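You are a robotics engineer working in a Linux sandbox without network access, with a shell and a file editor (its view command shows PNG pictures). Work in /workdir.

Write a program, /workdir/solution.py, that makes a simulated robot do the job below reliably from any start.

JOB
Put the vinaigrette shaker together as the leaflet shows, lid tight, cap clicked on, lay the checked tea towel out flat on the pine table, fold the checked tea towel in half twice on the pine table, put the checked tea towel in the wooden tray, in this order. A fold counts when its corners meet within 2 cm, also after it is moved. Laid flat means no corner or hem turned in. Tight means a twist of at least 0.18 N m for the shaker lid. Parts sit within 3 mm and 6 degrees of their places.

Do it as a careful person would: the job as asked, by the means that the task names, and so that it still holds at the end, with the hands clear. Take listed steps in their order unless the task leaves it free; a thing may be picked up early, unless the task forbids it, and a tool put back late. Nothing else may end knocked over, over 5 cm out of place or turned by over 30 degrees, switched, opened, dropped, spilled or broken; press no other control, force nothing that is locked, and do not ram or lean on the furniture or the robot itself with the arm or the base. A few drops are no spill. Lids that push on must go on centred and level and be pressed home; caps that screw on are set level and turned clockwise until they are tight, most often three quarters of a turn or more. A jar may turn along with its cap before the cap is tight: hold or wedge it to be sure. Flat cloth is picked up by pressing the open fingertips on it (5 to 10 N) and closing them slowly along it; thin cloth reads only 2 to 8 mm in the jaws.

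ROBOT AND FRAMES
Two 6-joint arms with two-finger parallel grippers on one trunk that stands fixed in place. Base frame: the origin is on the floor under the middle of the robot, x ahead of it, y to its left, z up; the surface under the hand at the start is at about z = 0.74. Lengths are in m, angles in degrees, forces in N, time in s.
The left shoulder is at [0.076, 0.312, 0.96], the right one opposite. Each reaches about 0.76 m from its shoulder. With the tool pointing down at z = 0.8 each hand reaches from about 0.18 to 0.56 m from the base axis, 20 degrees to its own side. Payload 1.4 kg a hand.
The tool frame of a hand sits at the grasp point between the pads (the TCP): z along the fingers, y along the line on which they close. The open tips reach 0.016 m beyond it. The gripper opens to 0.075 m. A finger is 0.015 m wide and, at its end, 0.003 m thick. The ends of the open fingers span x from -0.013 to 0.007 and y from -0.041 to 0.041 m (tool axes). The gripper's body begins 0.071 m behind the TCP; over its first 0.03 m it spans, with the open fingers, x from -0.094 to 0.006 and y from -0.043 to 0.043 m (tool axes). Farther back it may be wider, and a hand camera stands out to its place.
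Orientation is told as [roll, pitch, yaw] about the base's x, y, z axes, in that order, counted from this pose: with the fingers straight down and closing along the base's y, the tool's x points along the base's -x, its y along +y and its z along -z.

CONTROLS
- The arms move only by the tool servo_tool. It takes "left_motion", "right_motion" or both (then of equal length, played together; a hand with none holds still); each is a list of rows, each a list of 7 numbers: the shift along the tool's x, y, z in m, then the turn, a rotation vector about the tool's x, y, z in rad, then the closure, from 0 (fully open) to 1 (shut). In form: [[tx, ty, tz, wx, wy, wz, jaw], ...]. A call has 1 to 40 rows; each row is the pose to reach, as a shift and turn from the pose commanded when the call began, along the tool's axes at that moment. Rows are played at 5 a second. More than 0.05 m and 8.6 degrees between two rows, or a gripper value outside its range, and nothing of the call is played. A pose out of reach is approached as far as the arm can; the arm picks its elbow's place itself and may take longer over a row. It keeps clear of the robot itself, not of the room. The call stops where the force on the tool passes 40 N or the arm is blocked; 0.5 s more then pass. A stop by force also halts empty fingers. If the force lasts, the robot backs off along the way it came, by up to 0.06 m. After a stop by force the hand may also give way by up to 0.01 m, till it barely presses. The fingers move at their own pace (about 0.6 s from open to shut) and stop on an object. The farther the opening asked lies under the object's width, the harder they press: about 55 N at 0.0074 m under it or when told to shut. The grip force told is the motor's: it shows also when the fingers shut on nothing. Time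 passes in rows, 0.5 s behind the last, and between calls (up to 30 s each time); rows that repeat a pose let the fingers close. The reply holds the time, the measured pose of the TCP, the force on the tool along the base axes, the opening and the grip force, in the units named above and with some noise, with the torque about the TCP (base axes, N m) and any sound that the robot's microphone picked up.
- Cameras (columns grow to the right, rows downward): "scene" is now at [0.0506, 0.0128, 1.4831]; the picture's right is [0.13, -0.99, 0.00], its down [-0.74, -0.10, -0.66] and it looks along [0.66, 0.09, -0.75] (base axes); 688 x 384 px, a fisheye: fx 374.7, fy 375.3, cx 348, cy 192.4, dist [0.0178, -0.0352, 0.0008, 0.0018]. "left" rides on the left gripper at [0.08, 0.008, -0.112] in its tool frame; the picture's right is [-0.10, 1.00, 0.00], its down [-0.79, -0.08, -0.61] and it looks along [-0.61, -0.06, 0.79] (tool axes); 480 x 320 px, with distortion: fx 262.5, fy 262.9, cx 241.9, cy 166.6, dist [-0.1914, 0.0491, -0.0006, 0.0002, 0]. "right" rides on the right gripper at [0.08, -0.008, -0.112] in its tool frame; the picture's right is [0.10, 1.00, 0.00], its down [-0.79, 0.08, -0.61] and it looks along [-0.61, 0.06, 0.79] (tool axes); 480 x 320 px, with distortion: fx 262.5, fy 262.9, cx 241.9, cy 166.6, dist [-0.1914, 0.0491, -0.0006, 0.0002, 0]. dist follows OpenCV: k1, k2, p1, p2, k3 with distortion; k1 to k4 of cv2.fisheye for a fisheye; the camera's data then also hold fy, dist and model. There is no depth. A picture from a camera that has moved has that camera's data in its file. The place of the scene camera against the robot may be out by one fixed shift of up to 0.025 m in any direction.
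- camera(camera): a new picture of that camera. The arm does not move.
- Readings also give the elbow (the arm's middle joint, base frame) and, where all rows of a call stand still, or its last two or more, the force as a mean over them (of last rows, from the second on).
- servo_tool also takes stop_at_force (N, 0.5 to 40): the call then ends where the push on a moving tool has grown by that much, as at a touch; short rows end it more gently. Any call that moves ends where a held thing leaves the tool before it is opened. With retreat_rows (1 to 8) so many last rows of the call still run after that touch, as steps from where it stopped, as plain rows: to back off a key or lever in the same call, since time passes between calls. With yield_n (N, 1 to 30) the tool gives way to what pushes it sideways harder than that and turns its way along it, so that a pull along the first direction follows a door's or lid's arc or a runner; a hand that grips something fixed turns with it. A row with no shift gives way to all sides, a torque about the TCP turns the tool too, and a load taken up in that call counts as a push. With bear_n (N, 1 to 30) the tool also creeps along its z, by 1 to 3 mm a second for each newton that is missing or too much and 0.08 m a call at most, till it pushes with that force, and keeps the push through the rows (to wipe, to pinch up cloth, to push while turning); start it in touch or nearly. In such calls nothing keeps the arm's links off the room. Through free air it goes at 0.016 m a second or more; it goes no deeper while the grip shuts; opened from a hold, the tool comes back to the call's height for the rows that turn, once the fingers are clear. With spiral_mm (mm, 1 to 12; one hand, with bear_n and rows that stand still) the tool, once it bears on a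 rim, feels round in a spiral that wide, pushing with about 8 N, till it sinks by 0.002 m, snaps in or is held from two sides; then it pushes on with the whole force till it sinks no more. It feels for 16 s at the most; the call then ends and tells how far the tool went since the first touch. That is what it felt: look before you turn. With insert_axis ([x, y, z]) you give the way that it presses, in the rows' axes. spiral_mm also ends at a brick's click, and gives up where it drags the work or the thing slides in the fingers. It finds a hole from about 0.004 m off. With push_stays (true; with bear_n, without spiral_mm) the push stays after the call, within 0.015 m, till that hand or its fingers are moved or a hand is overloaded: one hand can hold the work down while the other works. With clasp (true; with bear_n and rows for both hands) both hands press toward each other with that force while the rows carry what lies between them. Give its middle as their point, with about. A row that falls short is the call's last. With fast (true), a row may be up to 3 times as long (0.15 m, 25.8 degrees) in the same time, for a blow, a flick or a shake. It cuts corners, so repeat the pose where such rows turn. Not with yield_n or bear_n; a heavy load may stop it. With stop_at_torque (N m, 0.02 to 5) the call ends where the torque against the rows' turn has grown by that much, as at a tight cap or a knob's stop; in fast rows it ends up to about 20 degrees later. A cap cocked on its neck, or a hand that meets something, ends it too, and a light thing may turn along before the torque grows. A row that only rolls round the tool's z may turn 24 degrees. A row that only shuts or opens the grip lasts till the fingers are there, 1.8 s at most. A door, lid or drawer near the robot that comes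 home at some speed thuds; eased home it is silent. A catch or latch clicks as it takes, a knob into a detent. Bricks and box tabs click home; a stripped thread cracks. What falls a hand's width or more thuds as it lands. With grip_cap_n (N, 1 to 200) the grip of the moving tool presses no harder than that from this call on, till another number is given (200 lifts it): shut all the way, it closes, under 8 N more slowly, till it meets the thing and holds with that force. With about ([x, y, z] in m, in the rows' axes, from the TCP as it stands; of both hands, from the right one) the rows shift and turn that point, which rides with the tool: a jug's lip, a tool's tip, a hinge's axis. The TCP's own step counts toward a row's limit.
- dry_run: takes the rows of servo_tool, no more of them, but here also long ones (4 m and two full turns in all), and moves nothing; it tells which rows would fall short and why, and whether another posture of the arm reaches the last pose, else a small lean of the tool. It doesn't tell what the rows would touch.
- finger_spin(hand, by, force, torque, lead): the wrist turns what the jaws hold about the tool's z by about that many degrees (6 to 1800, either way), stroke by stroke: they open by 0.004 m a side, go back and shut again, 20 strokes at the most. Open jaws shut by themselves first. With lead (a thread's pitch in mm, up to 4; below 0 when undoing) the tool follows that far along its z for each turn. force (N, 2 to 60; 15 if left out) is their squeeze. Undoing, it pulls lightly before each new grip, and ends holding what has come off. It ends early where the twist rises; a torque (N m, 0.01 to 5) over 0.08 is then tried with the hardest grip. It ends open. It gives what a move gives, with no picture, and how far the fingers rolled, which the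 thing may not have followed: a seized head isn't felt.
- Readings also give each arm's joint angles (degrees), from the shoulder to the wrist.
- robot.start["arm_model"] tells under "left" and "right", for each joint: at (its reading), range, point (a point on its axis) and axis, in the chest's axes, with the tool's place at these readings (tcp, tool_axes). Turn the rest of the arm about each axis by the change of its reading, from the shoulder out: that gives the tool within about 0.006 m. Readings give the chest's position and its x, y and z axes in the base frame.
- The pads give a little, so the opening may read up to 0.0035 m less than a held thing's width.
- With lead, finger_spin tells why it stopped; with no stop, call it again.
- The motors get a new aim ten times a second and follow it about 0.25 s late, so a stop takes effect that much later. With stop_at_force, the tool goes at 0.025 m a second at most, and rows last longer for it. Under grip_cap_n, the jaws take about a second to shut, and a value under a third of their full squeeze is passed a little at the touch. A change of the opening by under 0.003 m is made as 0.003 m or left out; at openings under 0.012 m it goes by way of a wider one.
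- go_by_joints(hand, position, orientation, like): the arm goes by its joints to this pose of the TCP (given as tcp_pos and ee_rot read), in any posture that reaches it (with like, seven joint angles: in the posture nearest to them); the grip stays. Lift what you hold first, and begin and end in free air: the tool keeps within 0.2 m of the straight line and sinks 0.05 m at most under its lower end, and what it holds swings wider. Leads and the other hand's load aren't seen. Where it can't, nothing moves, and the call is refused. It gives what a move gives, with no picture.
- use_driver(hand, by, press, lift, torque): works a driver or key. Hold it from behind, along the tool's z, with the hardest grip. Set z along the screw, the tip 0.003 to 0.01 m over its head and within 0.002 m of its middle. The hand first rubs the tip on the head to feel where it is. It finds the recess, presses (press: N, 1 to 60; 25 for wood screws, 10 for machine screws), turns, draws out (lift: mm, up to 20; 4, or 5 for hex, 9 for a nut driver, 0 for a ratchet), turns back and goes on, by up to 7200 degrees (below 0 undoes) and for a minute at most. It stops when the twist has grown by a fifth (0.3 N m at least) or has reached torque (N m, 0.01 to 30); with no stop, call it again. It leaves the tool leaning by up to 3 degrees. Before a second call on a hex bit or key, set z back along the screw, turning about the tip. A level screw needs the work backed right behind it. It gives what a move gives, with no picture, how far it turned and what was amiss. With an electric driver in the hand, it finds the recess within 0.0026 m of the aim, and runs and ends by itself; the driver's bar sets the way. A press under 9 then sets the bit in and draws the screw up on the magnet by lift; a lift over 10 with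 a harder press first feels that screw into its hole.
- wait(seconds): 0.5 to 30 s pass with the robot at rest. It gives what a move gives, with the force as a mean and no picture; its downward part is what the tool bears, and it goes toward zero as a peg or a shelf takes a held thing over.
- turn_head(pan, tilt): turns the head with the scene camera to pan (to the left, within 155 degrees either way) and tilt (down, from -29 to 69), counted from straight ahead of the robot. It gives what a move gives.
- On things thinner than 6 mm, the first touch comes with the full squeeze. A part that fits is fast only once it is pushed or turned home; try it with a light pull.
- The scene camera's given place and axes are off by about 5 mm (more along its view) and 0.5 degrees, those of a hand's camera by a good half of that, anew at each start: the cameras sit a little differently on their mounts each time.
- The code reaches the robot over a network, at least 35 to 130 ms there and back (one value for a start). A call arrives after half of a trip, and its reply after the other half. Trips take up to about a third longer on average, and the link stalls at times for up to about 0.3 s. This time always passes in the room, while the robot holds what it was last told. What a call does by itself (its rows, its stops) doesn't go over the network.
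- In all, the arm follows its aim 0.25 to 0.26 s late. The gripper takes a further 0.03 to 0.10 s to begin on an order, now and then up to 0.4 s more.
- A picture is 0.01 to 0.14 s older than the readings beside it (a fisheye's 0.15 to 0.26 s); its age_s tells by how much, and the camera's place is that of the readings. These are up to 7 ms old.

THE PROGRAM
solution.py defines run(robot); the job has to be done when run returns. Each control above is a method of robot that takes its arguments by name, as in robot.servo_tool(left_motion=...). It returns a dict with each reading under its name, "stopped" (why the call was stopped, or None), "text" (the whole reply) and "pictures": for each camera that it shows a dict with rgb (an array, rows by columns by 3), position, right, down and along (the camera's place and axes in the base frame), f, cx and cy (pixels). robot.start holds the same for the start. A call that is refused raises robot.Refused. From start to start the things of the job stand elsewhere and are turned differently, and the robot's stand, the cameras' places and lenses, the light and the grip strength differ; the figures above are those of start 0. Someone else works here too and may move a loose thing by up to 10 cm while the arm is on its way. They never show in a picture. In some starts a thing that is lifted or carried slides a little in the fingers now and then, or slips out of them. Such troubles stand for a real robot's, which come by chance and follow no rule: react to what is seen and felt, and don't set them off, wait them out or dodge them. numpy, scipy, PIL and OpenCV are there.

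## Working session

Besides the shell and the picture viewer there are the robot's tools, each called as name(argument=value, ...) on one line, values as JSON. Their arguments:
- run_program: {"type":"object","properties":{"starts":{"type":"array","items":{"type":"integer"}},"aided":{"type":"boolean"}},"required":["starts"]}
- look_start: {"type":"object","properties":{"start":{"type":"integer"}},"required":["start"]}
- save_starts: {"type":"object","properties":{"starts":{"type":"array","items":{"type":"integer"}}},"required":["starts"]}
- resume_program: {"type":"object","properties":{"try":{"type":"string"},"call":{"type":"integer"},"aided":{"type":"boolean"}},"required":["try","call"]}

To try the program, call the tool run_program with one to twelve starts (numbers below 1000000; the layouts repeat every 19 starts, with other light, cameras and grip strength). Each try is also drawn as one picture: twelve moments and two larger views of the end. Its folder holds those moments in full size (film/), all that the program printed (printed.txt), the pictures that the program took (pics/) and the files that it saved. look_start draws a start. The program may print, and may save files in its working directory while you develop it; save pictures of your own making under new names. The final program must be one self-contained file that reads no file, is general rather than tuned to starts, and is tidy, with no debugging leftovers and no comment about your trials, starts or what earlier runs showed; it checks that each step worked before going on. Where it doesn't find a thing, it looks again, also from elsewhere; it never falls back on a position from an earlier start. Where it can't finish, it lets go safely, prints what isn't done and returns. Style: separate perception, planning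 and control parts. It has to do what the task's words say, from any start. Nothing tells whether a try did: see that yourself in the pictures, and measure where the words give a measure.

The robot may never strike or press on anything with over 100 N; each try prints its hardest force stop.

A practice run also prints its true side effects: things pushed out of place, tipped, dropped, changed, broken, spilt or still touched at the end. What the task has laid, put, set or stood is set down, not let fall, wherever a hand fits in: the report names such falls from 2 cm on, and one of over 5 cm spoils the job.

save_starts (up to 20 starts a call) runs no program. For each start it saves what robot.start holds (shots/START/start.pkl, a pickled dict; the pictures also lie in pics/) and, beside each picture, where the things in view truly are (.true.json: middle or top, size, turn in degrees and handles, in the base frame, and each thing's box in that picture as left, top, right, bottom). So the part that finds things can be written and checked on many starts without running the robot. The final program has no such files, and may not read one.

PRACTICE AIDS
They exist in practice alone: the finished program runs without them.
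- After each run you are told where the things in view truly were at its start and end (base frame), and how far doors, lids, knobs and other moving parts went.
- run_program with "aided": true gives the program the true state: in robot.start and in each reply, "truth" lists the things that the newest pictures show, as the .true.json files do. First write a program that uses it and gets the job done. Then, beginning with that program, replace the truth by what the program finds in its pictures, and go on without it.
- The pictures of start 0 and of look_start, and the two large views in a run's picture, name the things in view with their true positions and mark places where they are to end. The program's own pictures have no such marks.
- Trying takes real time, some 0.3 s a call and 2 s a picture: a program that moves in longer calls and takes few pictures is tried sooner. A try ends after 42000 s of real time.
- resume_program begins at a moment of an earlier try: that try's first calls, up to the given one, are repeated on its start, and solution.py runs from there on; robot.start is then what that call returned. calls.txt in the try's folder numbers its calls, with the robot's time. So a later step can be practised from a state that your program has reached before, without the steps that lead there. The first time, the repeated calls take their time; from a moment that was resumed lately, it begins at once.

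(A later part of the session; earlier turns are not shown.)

```bash
cd /workdir/dev; for r in 139_start226 137_start217 137_start213 137_start210 137_start211 137_start216 139_start223 139_start225 136_start190 136_start193 136_start200; do echo "$r: $(grep -E '^\[[0-9]+\] (aim |flat |both|over |checked|pass |stretched)' ../runs/$r/trace.txt | awk '{printf "%s ", ($2=="aim")? "AIM" substr($3,1,1) : substr($2,1,4)}')"; done; grep " aim " ../runs/139_start226/trace.txt | tail -8; grep -n "free=\|free:" src/*.py | grep -v "free=False" | cut -c1-160
```

```text
139_start226: AIMl stre AIMr stre AIMr AIMr stre stre pass stre AIMl AIMl flat chec both AIMr chec both AIMl over over AIMl chec AIMr AIMr AIMr AIMr chec 
137_start217: stre AIMr stre AIMl stre AIMl pass stre stre AIMr AIMr AIMr flat AIMl AIMl AIMr AIMl AIMr AIMl AIMr AIMr AIMl AIMr AIMr AIMl AIMr chec both AIMl AIMl over over AIMl over over over AIMl over AIMl chec 
137_start213: stre AIMl AIMl stre stre stre AIMr AIMl pass AIMr AIMl AIMr stre stre AIMr AIMl AIMr AIMr flat AIMl AIMr AIMl AIMr AIMl AIMr chec both AIMl AIMr over AIMr AIMr AIMr over AIMr AIMl chec chec 
137_start210: AIMr AIMr stre stre AIMl stre flat chec both AIMr AIMl over AIMr over over AIMr AIMl 
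137_start211: AIMr stre AIMr stre stre pass stre AIMl stre AIMl flat AIMr AIMr AIMr AIMr chec chec both over over over over chec AIMr chec 
137_start216: stre stre stre AIMr stre stre flat chec both over chec chec 
139_start223: AIMl stre AIMl stre AIMr AIMl AIMl AIMl AIMr AIMl AIMl stre AIMl AIMr AIMl stre AIMl AIMl AIMl pass stre AIMl AIMl AIMl flat AIMl AIMl chec AIMl AIMr chec AIMl both over chec AIMr 
139_start225: AIMr stre stre AIMl pass AIMl AIMl stre flat AIMr chec both AIMr over over chec chec chec AIMr stre AIMl AIMl AIMr AIMr AIMr AIMr AIMr stre 
136_start190: AIMr AIMr stre AIMr stre AIMr pass stre AIMr AIMl AIMr AIMr flat chec both over chec AIMr chec 
136_start193: stre stre AIMl pass stre AIMl AIMr pass stre pass AIMr stre AIMr AIMr AIMl pass AIMl stre pass AIMl AIMr stre AIMr AIMl AIMr AIMl pass AIMl stre AIMl AIMl AIMr stre AIMl AIMr stre AIMl AIMl pass AIMl stre AIMl pass AIMl AIMr stre AIMl AIMr AIMl AIMl flat AIMl AIMl chec AIMl both AIMl AIMr AIMr over over over AIMr AIMl AIMl chec AIMr AIMr AIMr chec 
136_start200: AIMl AIMr stre AIMl AIMr AIMl stre AIMl AIMl flat AIMl AIMr AIMr AIMr AIMr chec both AIMl AIMl over over over over over AIMl AIMr AIMr AIMl AIMl AIMr stre AIMr AIMl AIMl AIMr AIMr AIMr AIMl AIMl AIMr AIMl stre AIMl AIMr stre pass AIMr stre AIMr AIMl pass stre pass stre AIMr 
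[524] aim left [ 1.7 -0.4  0.4  0.2  3.3  0.3]
[633] aim right [ 1.7  0.7 -1.8  1.3 -3.2  1.3]
[687] aim left [ 1.5  0.8 -1.4  3.3  1.6  0.8]
[703] aim left [-0.2 -0.5  5.9 -2.2 -0.7  0.8]
[705] aim right [ 1.6 -1.  -0.9  0.   3.1  0.4]
[710] aim right [-0.2  1.4 -5.4  1.9  0.7  0.2]
[737] aim right [-0.5 -0.8 -1.1  1.  -3.  -0.2]
[768] aim right [-0.6 -0.2  3.4 -1.7 -1.4 -0.2]
src/40_control.py:136:    def play(self, tracks, hold=2, free=True, **options):
src/40_control.py:151:                if free:
src/60_towel.py:327:            self.abreast([station], wanted, trailing, free=wanted == span)
```

```bash
cd /workdir/dev; cat > i3.py <<'E'
from env import *
np.set_printoptions(precision=2,suppress=True,linewidth=200)
def series(r):
    L=load_log(r,False); n,blob=next(iter(L['states'].values())); arms=unplain(pickle.loads(blob))[0]
    out={a.name:[] for a in arms}; Cb={}; seg={a:0 for a in arms}
    for i,(name,args,rep) in enumerate(L['calls'],1):
        if name=='camera' or not rep: continue
        for a in arms:
            q0=a.q.copy(); a.read(rep); m=args.get(a.name+'_motion')
            if a not in Cb: Cb[a]=a.chain.forward(a.q); assert not m
            if not m: continue
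            if rep['stopped'] or 'out of reach' in rep['text'] or 'bear_n' in args: Cb[a]=a.chain.forward(a.q); seg[a]+=1; continue
            Cb[a]=Cb[a].then(Pose(vec(m[-1][:3]),rotation(np.degrees(m[-1][3:6]))))
            aim=a.chain.inverse(Cb[a])
            if aim is None: continue
            P,pts,ax=a.chain.frames(a.q); tau=np.cross(ax,P.p-pts)@a.force+ax@a.torque
            out[a.name].append(vec(i,seg[a],aim-a.q,-tau/a.chain.STIFFNESS,a.q,a.q-q0))
    return {k:np.array(v) for k,v in out.items()}
if __name__=='__main__':
    ims=[]
    for r in sys.argv[1:]:
        for k,S in series(r).items():
            print(r,k,np.bincount(S[:,1].astype(int))); S=S[S[:,1]==0]
            for j in range(6):
                im=np.full((220,220,3),255,np.uint8); 
                for g in range(-5,6): im[110+20*g]=im[:,110+20*g]=220 if g else 120
                for x,y in zip(S[:,8+j],S[:,2+j]): cv2.circle(im,(int(110+20*x),int(110-20*y)),1,(200,0,0),-1)
                ims.append(im)
    show(ims,6,1.0)
E
python3 i3.py 139_start226 137_start217 137_start216
```

```text
Traceback (most recent call last):
  File "/workdir/dev/i3.py", line 22, in <module>
    for k,S in series(r).items():
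               ~~~~~~^^^
  File "/workdir/dev/i3.py", line 10, in series
    if a not in Cb: Cb[a]=a.chain.forward(a.q); assert not m
                                                       ^^^^^
AssertionError
```

View /workdir/view/a.png

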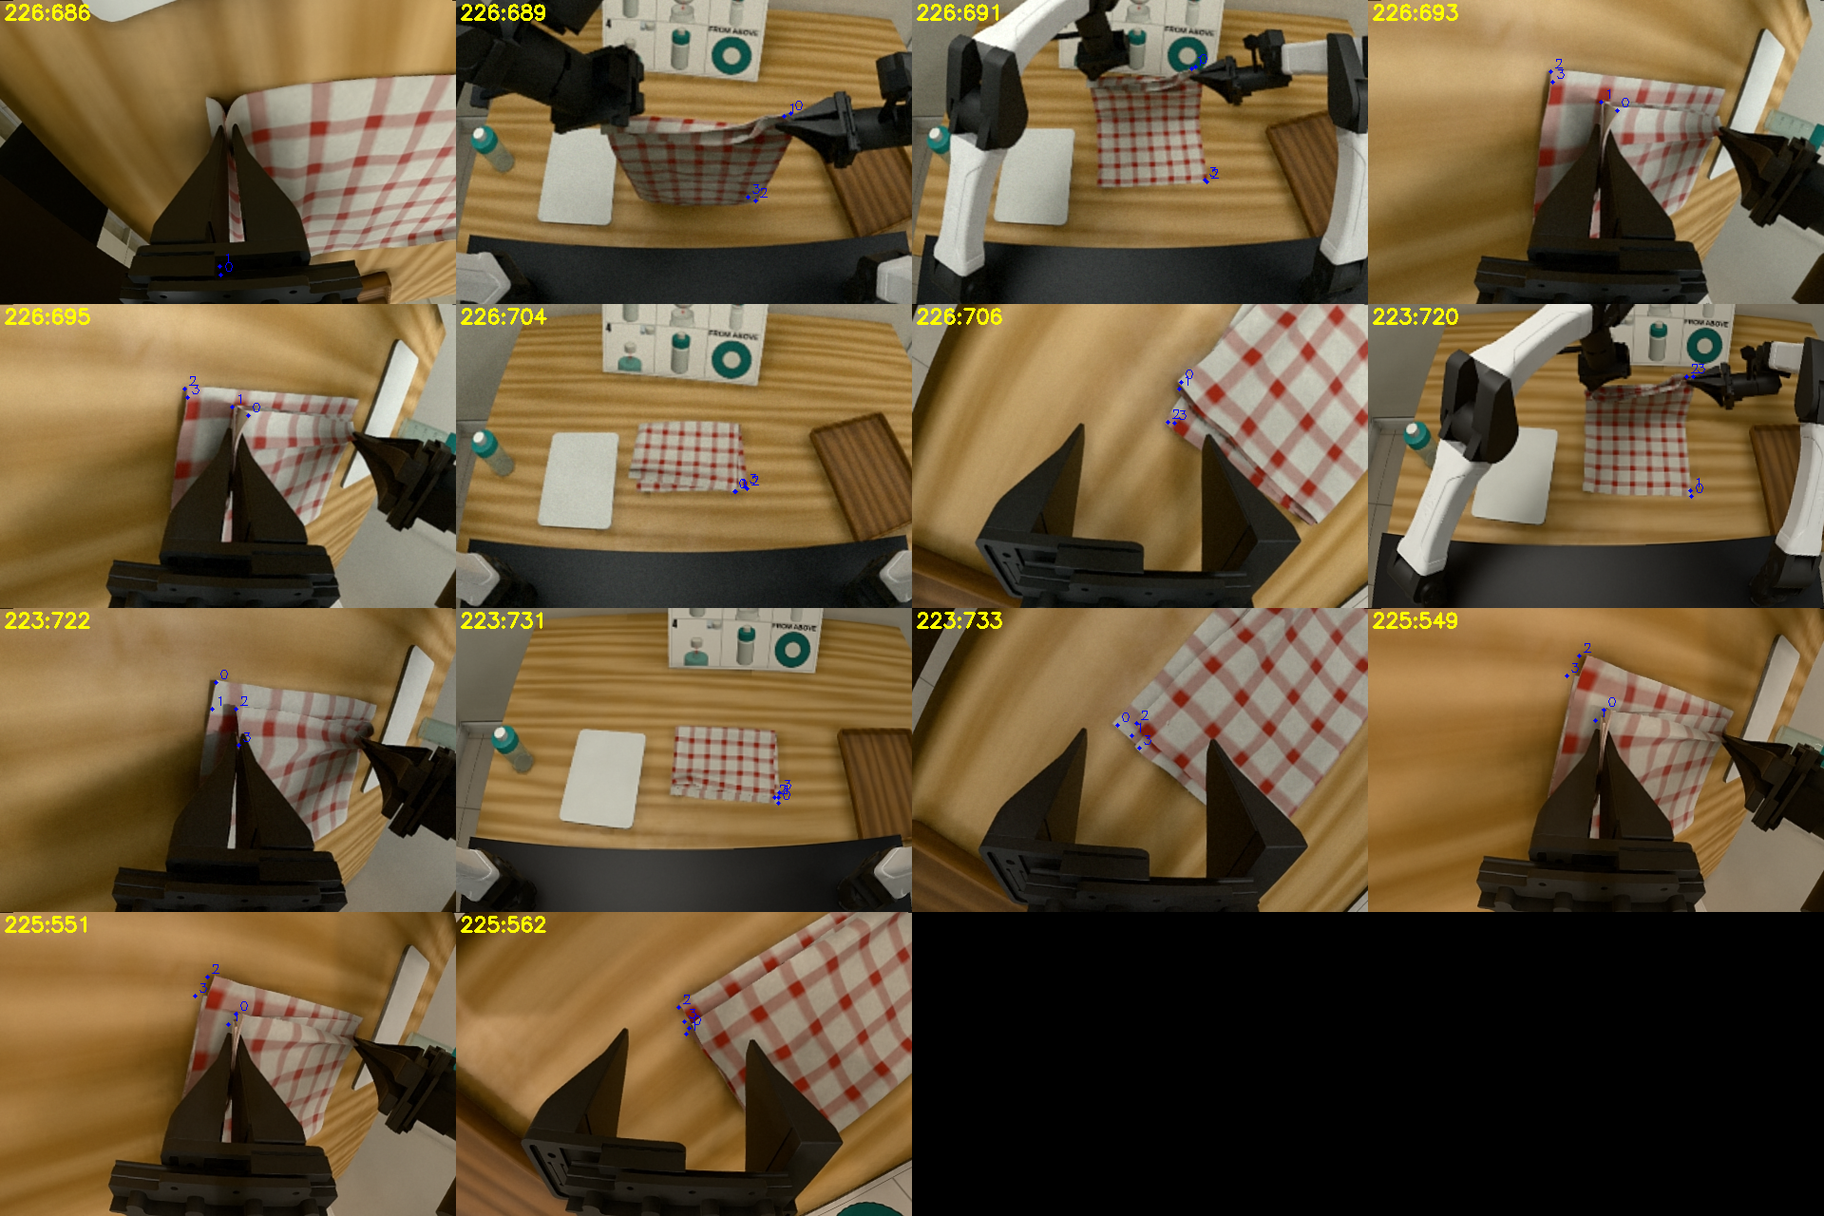

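```bash
cd /workdir/dev; cat src/40_control.py
```

```text
# ======================================================================================
# Control
# ======================================================================================

class Arm:
    """One arm: its calibration, its last reading, and the aim that its servo holds."""

    def __init__(self, name, start):
        self.name = name
        self.side = 1 if name == "left" else -1
        self.chain = Chain(self.side)
        self.errors = np.zeros(9)
        self.read(start)
        self.rated_mount = self.chain.forward(self.q).inverse().then(camera_pose(start["pictures"][name]))
        self.mount = self.rated_mount
        self.aim, self.goal = self.q.copy(), self.q.copy()
        self.course = np.zeros(6)
        self.trim = np.zeros((2, 6))
        self.unsure = np.ones(6, bool)
        self.gap = self.opening
        self.load = np.zeros(3)

    def read(self, reply):
        axes = Rotation.from_euler("xyz", reply[self.name + "_ee_rot"], degrees=True).as_matrix()
        self.q = (np.delete(reply[self.name + "_joint angles"], 2) - (0, 0, 0, 0, 90, 0)) * (-self.side, 1, 1, 1, self.side, -self.side)
        self.refine(Pose(vec(reply[self.name + "_tcp_pos"]), axes @ FINGERS_DOWN))
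        self.force = vec(reply.get(self.name + "_mean force", reply[self.name + "_force"]))
        self.torque = vec(reply[self.name + "_torque"])
        self.opening = reply[self.name + "_opening"]

    def refine(self, reading):
        """The reading of the tool's pose tells the joint angles more finely, unless the wrist is right over the arm's base."""
        q = self.chain.inverse(reading)
        if q is not None and abs(q - self.q).max() < 3:
            self.q = q

    @property
    def pose(self):
        return self.chain.true_pose(self.q, self.errors)

    @property
    def target(self):
        """The pose that the arm was last sent to."""
        return self.chain.true_pose(self.goal, self.errors)

    def joints_for(self, pose):
        return self.chain.reading_for(pose, self.errors)

    def margin(self, pose):
        return self.chain.margin(self.joints_for(pose))

    def outward(self, point):
        """The bearing of a point from this arm's base."""
        return bearing(point - self.chain.base)

    def lead(self, q, course):
        """What the aim has to be ahead by for joints that move the way of `course`."""
        trim = np.where(course > 0, self.trim[0], self.trim[1])
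        return course * self.chain.play(q) + abs(course) * trim

    def learn(self, run_in):
        """After a move through free air, takes in how far the joints really trailed."""
        moved = (run_in * self.course > 0.5) & (abs(self.course) > 0.99)
        miss = np.where(moved, self.aim - self.q - self.lead(self.q, self.course), 0)
        astray = self.unsure | (abs(miss) > 1)
        self.aim = self.aim - np.where(astray, miss, 0)
        for row, way in enumerate((self.course > 0, self.course < 0)):
            self.trim[row] = np.clip(self.trim[row] + np.where(way & ~astray, 0.7 * miss, 0), -1, 1)
        self.unsure &= ~moved

    def check_aim(self):
        """Long moves magnify small errors. Where the joints trail by more than friction explains, the aim is set right."""
        aim = self.q + self.lead(self.q, self.course) + self.chain.deflection(self.q, self.load)
        if abs(self.aim - aim).max() > 3 and norm(self.force + self.load) < 5:
            trace("aim", self.name, (self.aim - aim).round(1))  #DBG
            self.aim = aim
            self.unsure[:] = True

    def lose_aim(self):
        """The robot has set a new aim by itself: it is guessed from the force on the tool."""
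        self.aim = self.q + self.chain.deflection(self.q, -self.force * (norm(self.force) > 4))
        self.goal = self.q.copy()
        self.course, self.load = np.zeros(6), np.zeros(3)
        self.unsure[:] = True


@dataclass
class Step:
    """One row for one arm: joint angles, the opening, and the force that the tool pushes with."""
    q: np.ndarray
    gap: float
    push: np.ndarray


class Rig:
    """Moves the arms to true poses and takes pictures with true camera poses."""

    ROW_SHIFT, ROW_TURN = 0.048, 8.3
    PATIENCE = 1700

    def __init__(self, robot):
        self.robot = robot
        self.left, self.right = self.arms = Arm("left", robot.start), Arm("right", robot.start)
        self.scene_error = np.zeros(6)
        self.sounds, self.time = [], 0.0
        RIG[0] = self  #DBG

    def other(self, arm):
        return self.left if arm is self.right else self.right

    def call(self, name, **arguments):
        try:
            reply = getattr(self.robot, name)(**arguments)
        except self.robot.Refused as refusal:
            raise Trouble(f"a call was refused: {refusal}") from refusal
        self.time = reply["time"]
        for arm in self.arms:
            arm.read(reply)
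        self.sounds += [line for line in reply["text"].splitlines() if line.startswith("heard")]
        return reply

    def has_time(self, seconds=0):
        return self.time + seconds < self.PATIENCE

    def look(self, arm=None):
        """A picture by this arm's camera, or by the scene camera."""
        name = arm.name if arm else "scene"
        picture = self.robot.camera(camera=name)["pictures"][name]
        if arm is None:
            return View(picture, corrected(camera_pose(picture), self.scene_error))
        arm.refine(camera_pose(picture).then(arm.rated_mount.inverse()))
        return View(picture, arm.pose.then(arm.mount), arm.q, arm.pose)

    def play(self, tracks, hold=2, free=True, **options):
        """Plays tracks of equal length, {arm: [Step]}. Tells whether a stop asked for in `options` came."""
        rows = {arm: self._rows(arm, steps + steps[-1:] * hold) for arm, steps in tracks.items()}
        rows = self._refined(rows, 3 if "fast" in options else 1)
        count = len(next(iter(rows.values()))) - 1
        for first in range(0, count, 40):
            batch = {arm: track[first:first + 41] for arm, track in rows.items()}
            motions = {arm.name + "_motion": self._relative(arm, track) for arm, track in batch.items()}
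            reply = self.call("servo_tool", **motions, **options)
            for arm, track in batch.items():
                arm.aim, arm.course, step = track[-1]
                arm.goal, arm.gap, arm.load = step.q, step.gap, step.push
            if self._ended_early(reply, batch, options):
                return True
            for arm, track in batch.items():
                if free:
                    arm.check_aim()
                if "bear_n" in options:
                    arm.lose_aim()
                elif free and hold and first + 40 >= count and not arm.load.any() and norm(arm.force) < 4:
                    arm.learn(arm.goal - track[max(len(track) - hold - 5, 0)][2].q)
        return False

    @staticmethod
    def _ended_early(reply, arms, options=()):
        """Whether a stop that was asked for came. Any other early end is a trouble."""
        stopped = reply["stopped"]
        if stopped or "out of reach" in reply["text"]:
            for arm in arms:
                arm.lose_aim()
        if max(map(float, re.findall(r"short by ([\d.]+) m", reply["text"])), default=0) > 0.012:
            raise Trouble("the arm fell short of its way")
        if stopped and "left the tool" in stopped:
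            raise Dropped(stopped)
        if stopped and not {"stop_at_force", "stop_at_torque"} & set(options):
            raise Trouble(f"the arm was stopped: {stopped}")
        return bool(stopped)

    @staticmethod
    def _rows(arm, steps):
        """The aims that make the soft, sticky joints pass through the steps."""
        rows, course, last = [(arm.aim, arm.course, Step(arm.goal, arm.gap, arm.load))], arm.course, arm.goal
        for step in steps:
            course = np.clip(course + (step.q - last) / 0.06, -1, 1)
            last = step.q
            aim = step.q + arm.lead(step.q, course) + arm.chain.deflection(step.q, step.push)
            rows.append((np.clip(aim, Chain.LOW + 0.5, Chain.HIGH - 0.5), course, step))
        return rows

    def _refined(self, rows, stride):
        """Splits rows that are longer than `stride` times the servo's plain row."""
        parts = 1
        for arm, track in rows.items():
            poses = [arm.chain.forward(row[0]) for row in track]
            sizes = [max(norm(b.p - a.p) / self.ROW_SHIFT, norm(rotvec_of(a.R.T @ b.R)) / self.ROW_TURN)
                     for a, b in zip(poses, poses[1:])]
            parts = np.maximum(parts, np.ceil(np.divide(sizes, stride))).astype(int)
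        return {arm: track[:1] + [(a[0] + (b[0] - a[0]) * k / n, b[1], b[2])
                                  for a, b, n in zip(track, track[1:], parts) for k in range(1, n + 1)]
                for arm, track in rows.items()}

    def _relative(self, arm, track):
        origin = arm.chain.forward(track[0][0]).inverse()
        rows = []
        for aim, _, step in track[1:]:
            pose = origin.then(arm.chain.forward(aim))
            closure = min(max(1 - step.gap / WIDEST, 0), 1)
            rows.append(vec(pose.p, np.radians(rotvec_of(pose.R)), closure).tolist())
        return rows

    def follow(self, routes, pace=0.03, gap=None, push=None, least=1, **options):
        """Takes the arms together along {arm: [Pose]}, by their joints from pose to pose."""
        knots = {}
        for arm, poses in routes.items():
            usable = {0: arm.goal, **{k: q for k, q in enumerate(map(arm.joints_for, poses), 1) if arm.chain.margin(q) >= 0}}
            if len(poses) not in usable:
                raise Trouble(f"a pose is out of the {arm.name} arm's reach")
            knots[arm] = np.array([np.interp(range(len(poses) + 1), list(usable), column) for column in zip(*usable.values())]).T
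        lengths = np.max([[self._length(arm, a, b, pace) for a, b in zip(q, q[1:])]
                          for arm, q in knots.items()], axis=0)
        marks = np.r_[0, np.cumsum(lengths + 1e-6)]
        count = max(least, math.ceil(marks[-1]) + (marks[-1] > 2))
        shares = np.arange(1, count + 1) / count
        places = marks[-1] * (shares - 0.06 * np.sin(2 * np.pi * shares))
        tracks = {}
        for arm, q in knots.items():
            joints = np.array([np.interp(places, marks, column) for column in q.T]).T
            end_gap = arm.gap if gap is None else gap
            end_push = np.zeros(3) if push is None else push[arm]
            tracks[arm] = [Step(row, arm.gap + (end_gap - arm.gap) * share, arm.load + (end_push - arm.load) * share)
                           for row, share in zip(joints, shares)]
        return self.play(tracks, **options)

    @staticmethod
    def _length(arm, a, b, pace):
        """The number of rows that the way between two postures takes."""
        poses = [arm.chain.forward(a + (b - a) * share) for share in (0, 0.5, 1)]
        return sum(max(norm(v.p - u.p) / pace, norm(rotvec_of(u.R.T @ v.R)) / 5.8) for u, v in zip(poses, poses[1:]))

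    def straight(self, goals, **options):
        """Takes the tools together in straight lines to {arm: Pose}."""
        count = max(math.ceil(max(norm(pose.p - arm.target.p) / 0.02, norm(rotvec_of(arm.target.R.T @ pose.R)) / 8))
                    for arm, pose in goals.items()) or 1
        return self.follow({arm: [arm.target.toward(pose, k / count) for k in range(1, count + 1)]
                            for arm, pose in goals.items()}, **options)

    def settle(self, goals, within=0.001, tries=6, way=-UP):
        """Works off what friction has left between the tools and {arm: Pose}, across `way`.

        Tiny moves stick and slip, so the joints back off and ease in again, from the side that
        suits a further move along `way`.
        """
        for attempt in range(tries + 1):
            tracks = {}
            for arm, pose in goals.items():
                wanted, error = arm.joints_for(pose), pose.p - arm.pose.p
                if norm(error - 0.7 * way * (error @ way)) > within * (1 + attempt / 8) or abs(wanted - arm.q).max() > 1:
                    run_in = wanted - arm.joints_for(pose.shifted(-0.008 * way))
                    run_in = np.where(run_in < -0.1, -1, 1) * np.clip(abs(run_in), 0.8, 2)
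                    tracks[arm] = [Step(wanted - run_in * share, arm.gap, np.zeros(3))
                                   for share in (1.0, 1.1, 1.1, 1.1, 1.03, 0.55, 0.22, 0.07, 0)]
            trace("settle", [round(1000 * norm((pose.p - arm.pose.p)[:2]), 1) for arm, pose in goals.items()], level=2)  #DBG
            if not tracks or attempt == tries:
                break
            self.play(tracks)

    def nudge(self, goals):
        """Moves the aims of pressing tools a little, by just as much as takes their targets to {arm: Pose}."""
        motions = {}
        for arm, pose in goals.items():
            change = arm.joints_for(pose) - arm.goal
            track = [(arm.aim + change * share, arm.course, Step(arm.goal, arm.gap, arm.load)) for share in (0, 1, 1, 1, 1)]
            arm.aim, arm.goal = arm.aim + change, arm.goal + change
            motions[arm.name + "_motion"] = self._relative(arm, track)
        self._ended_early(self.call("servo_tool", **motions), goals)

    def grip(self, arms, gap, rows=1, hold=2, **options):
        """Sets the opening while the arms keep their aims."""
        motions = {}
        for arm in arms:
            gaps = np.linspace(arm.gap, gap, rows + 1)[1:].tolist() + [gap] * hold
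            motions[arm.name + "_motion"] = [[0.0] * 6 + [min(max(1 - g / WIDEST, 0), 1)] for g in gaps]
            arm.gap = gap
        self._ended_early(self.call("servo_tool", **motions, **options), arms)

    def relax(self, *arms):
        """Stops pushing, where the tools are."""
        self.follow({arm: [arm.pose] for arm in arms}, least=3, free=False)

    def travel(self, arm, pose, height=OVERHEAD, **options):
        """Goes up, over everything at this height, and down to a pose; short ways stay as low as their ends."""
        if norm((pose.p - arm.target.p)[:2]) < 0.02:
            height = max(pose.p[2], arm.target.p[2])
        if arm.target.p[2] < height - 0.02:
            top = overhead(arm, arm.target, height)
            self.straight({arm: top}, hold=0)
        self.follow({arm: [overhead(arm, pose, height), pose]}, **options)
```

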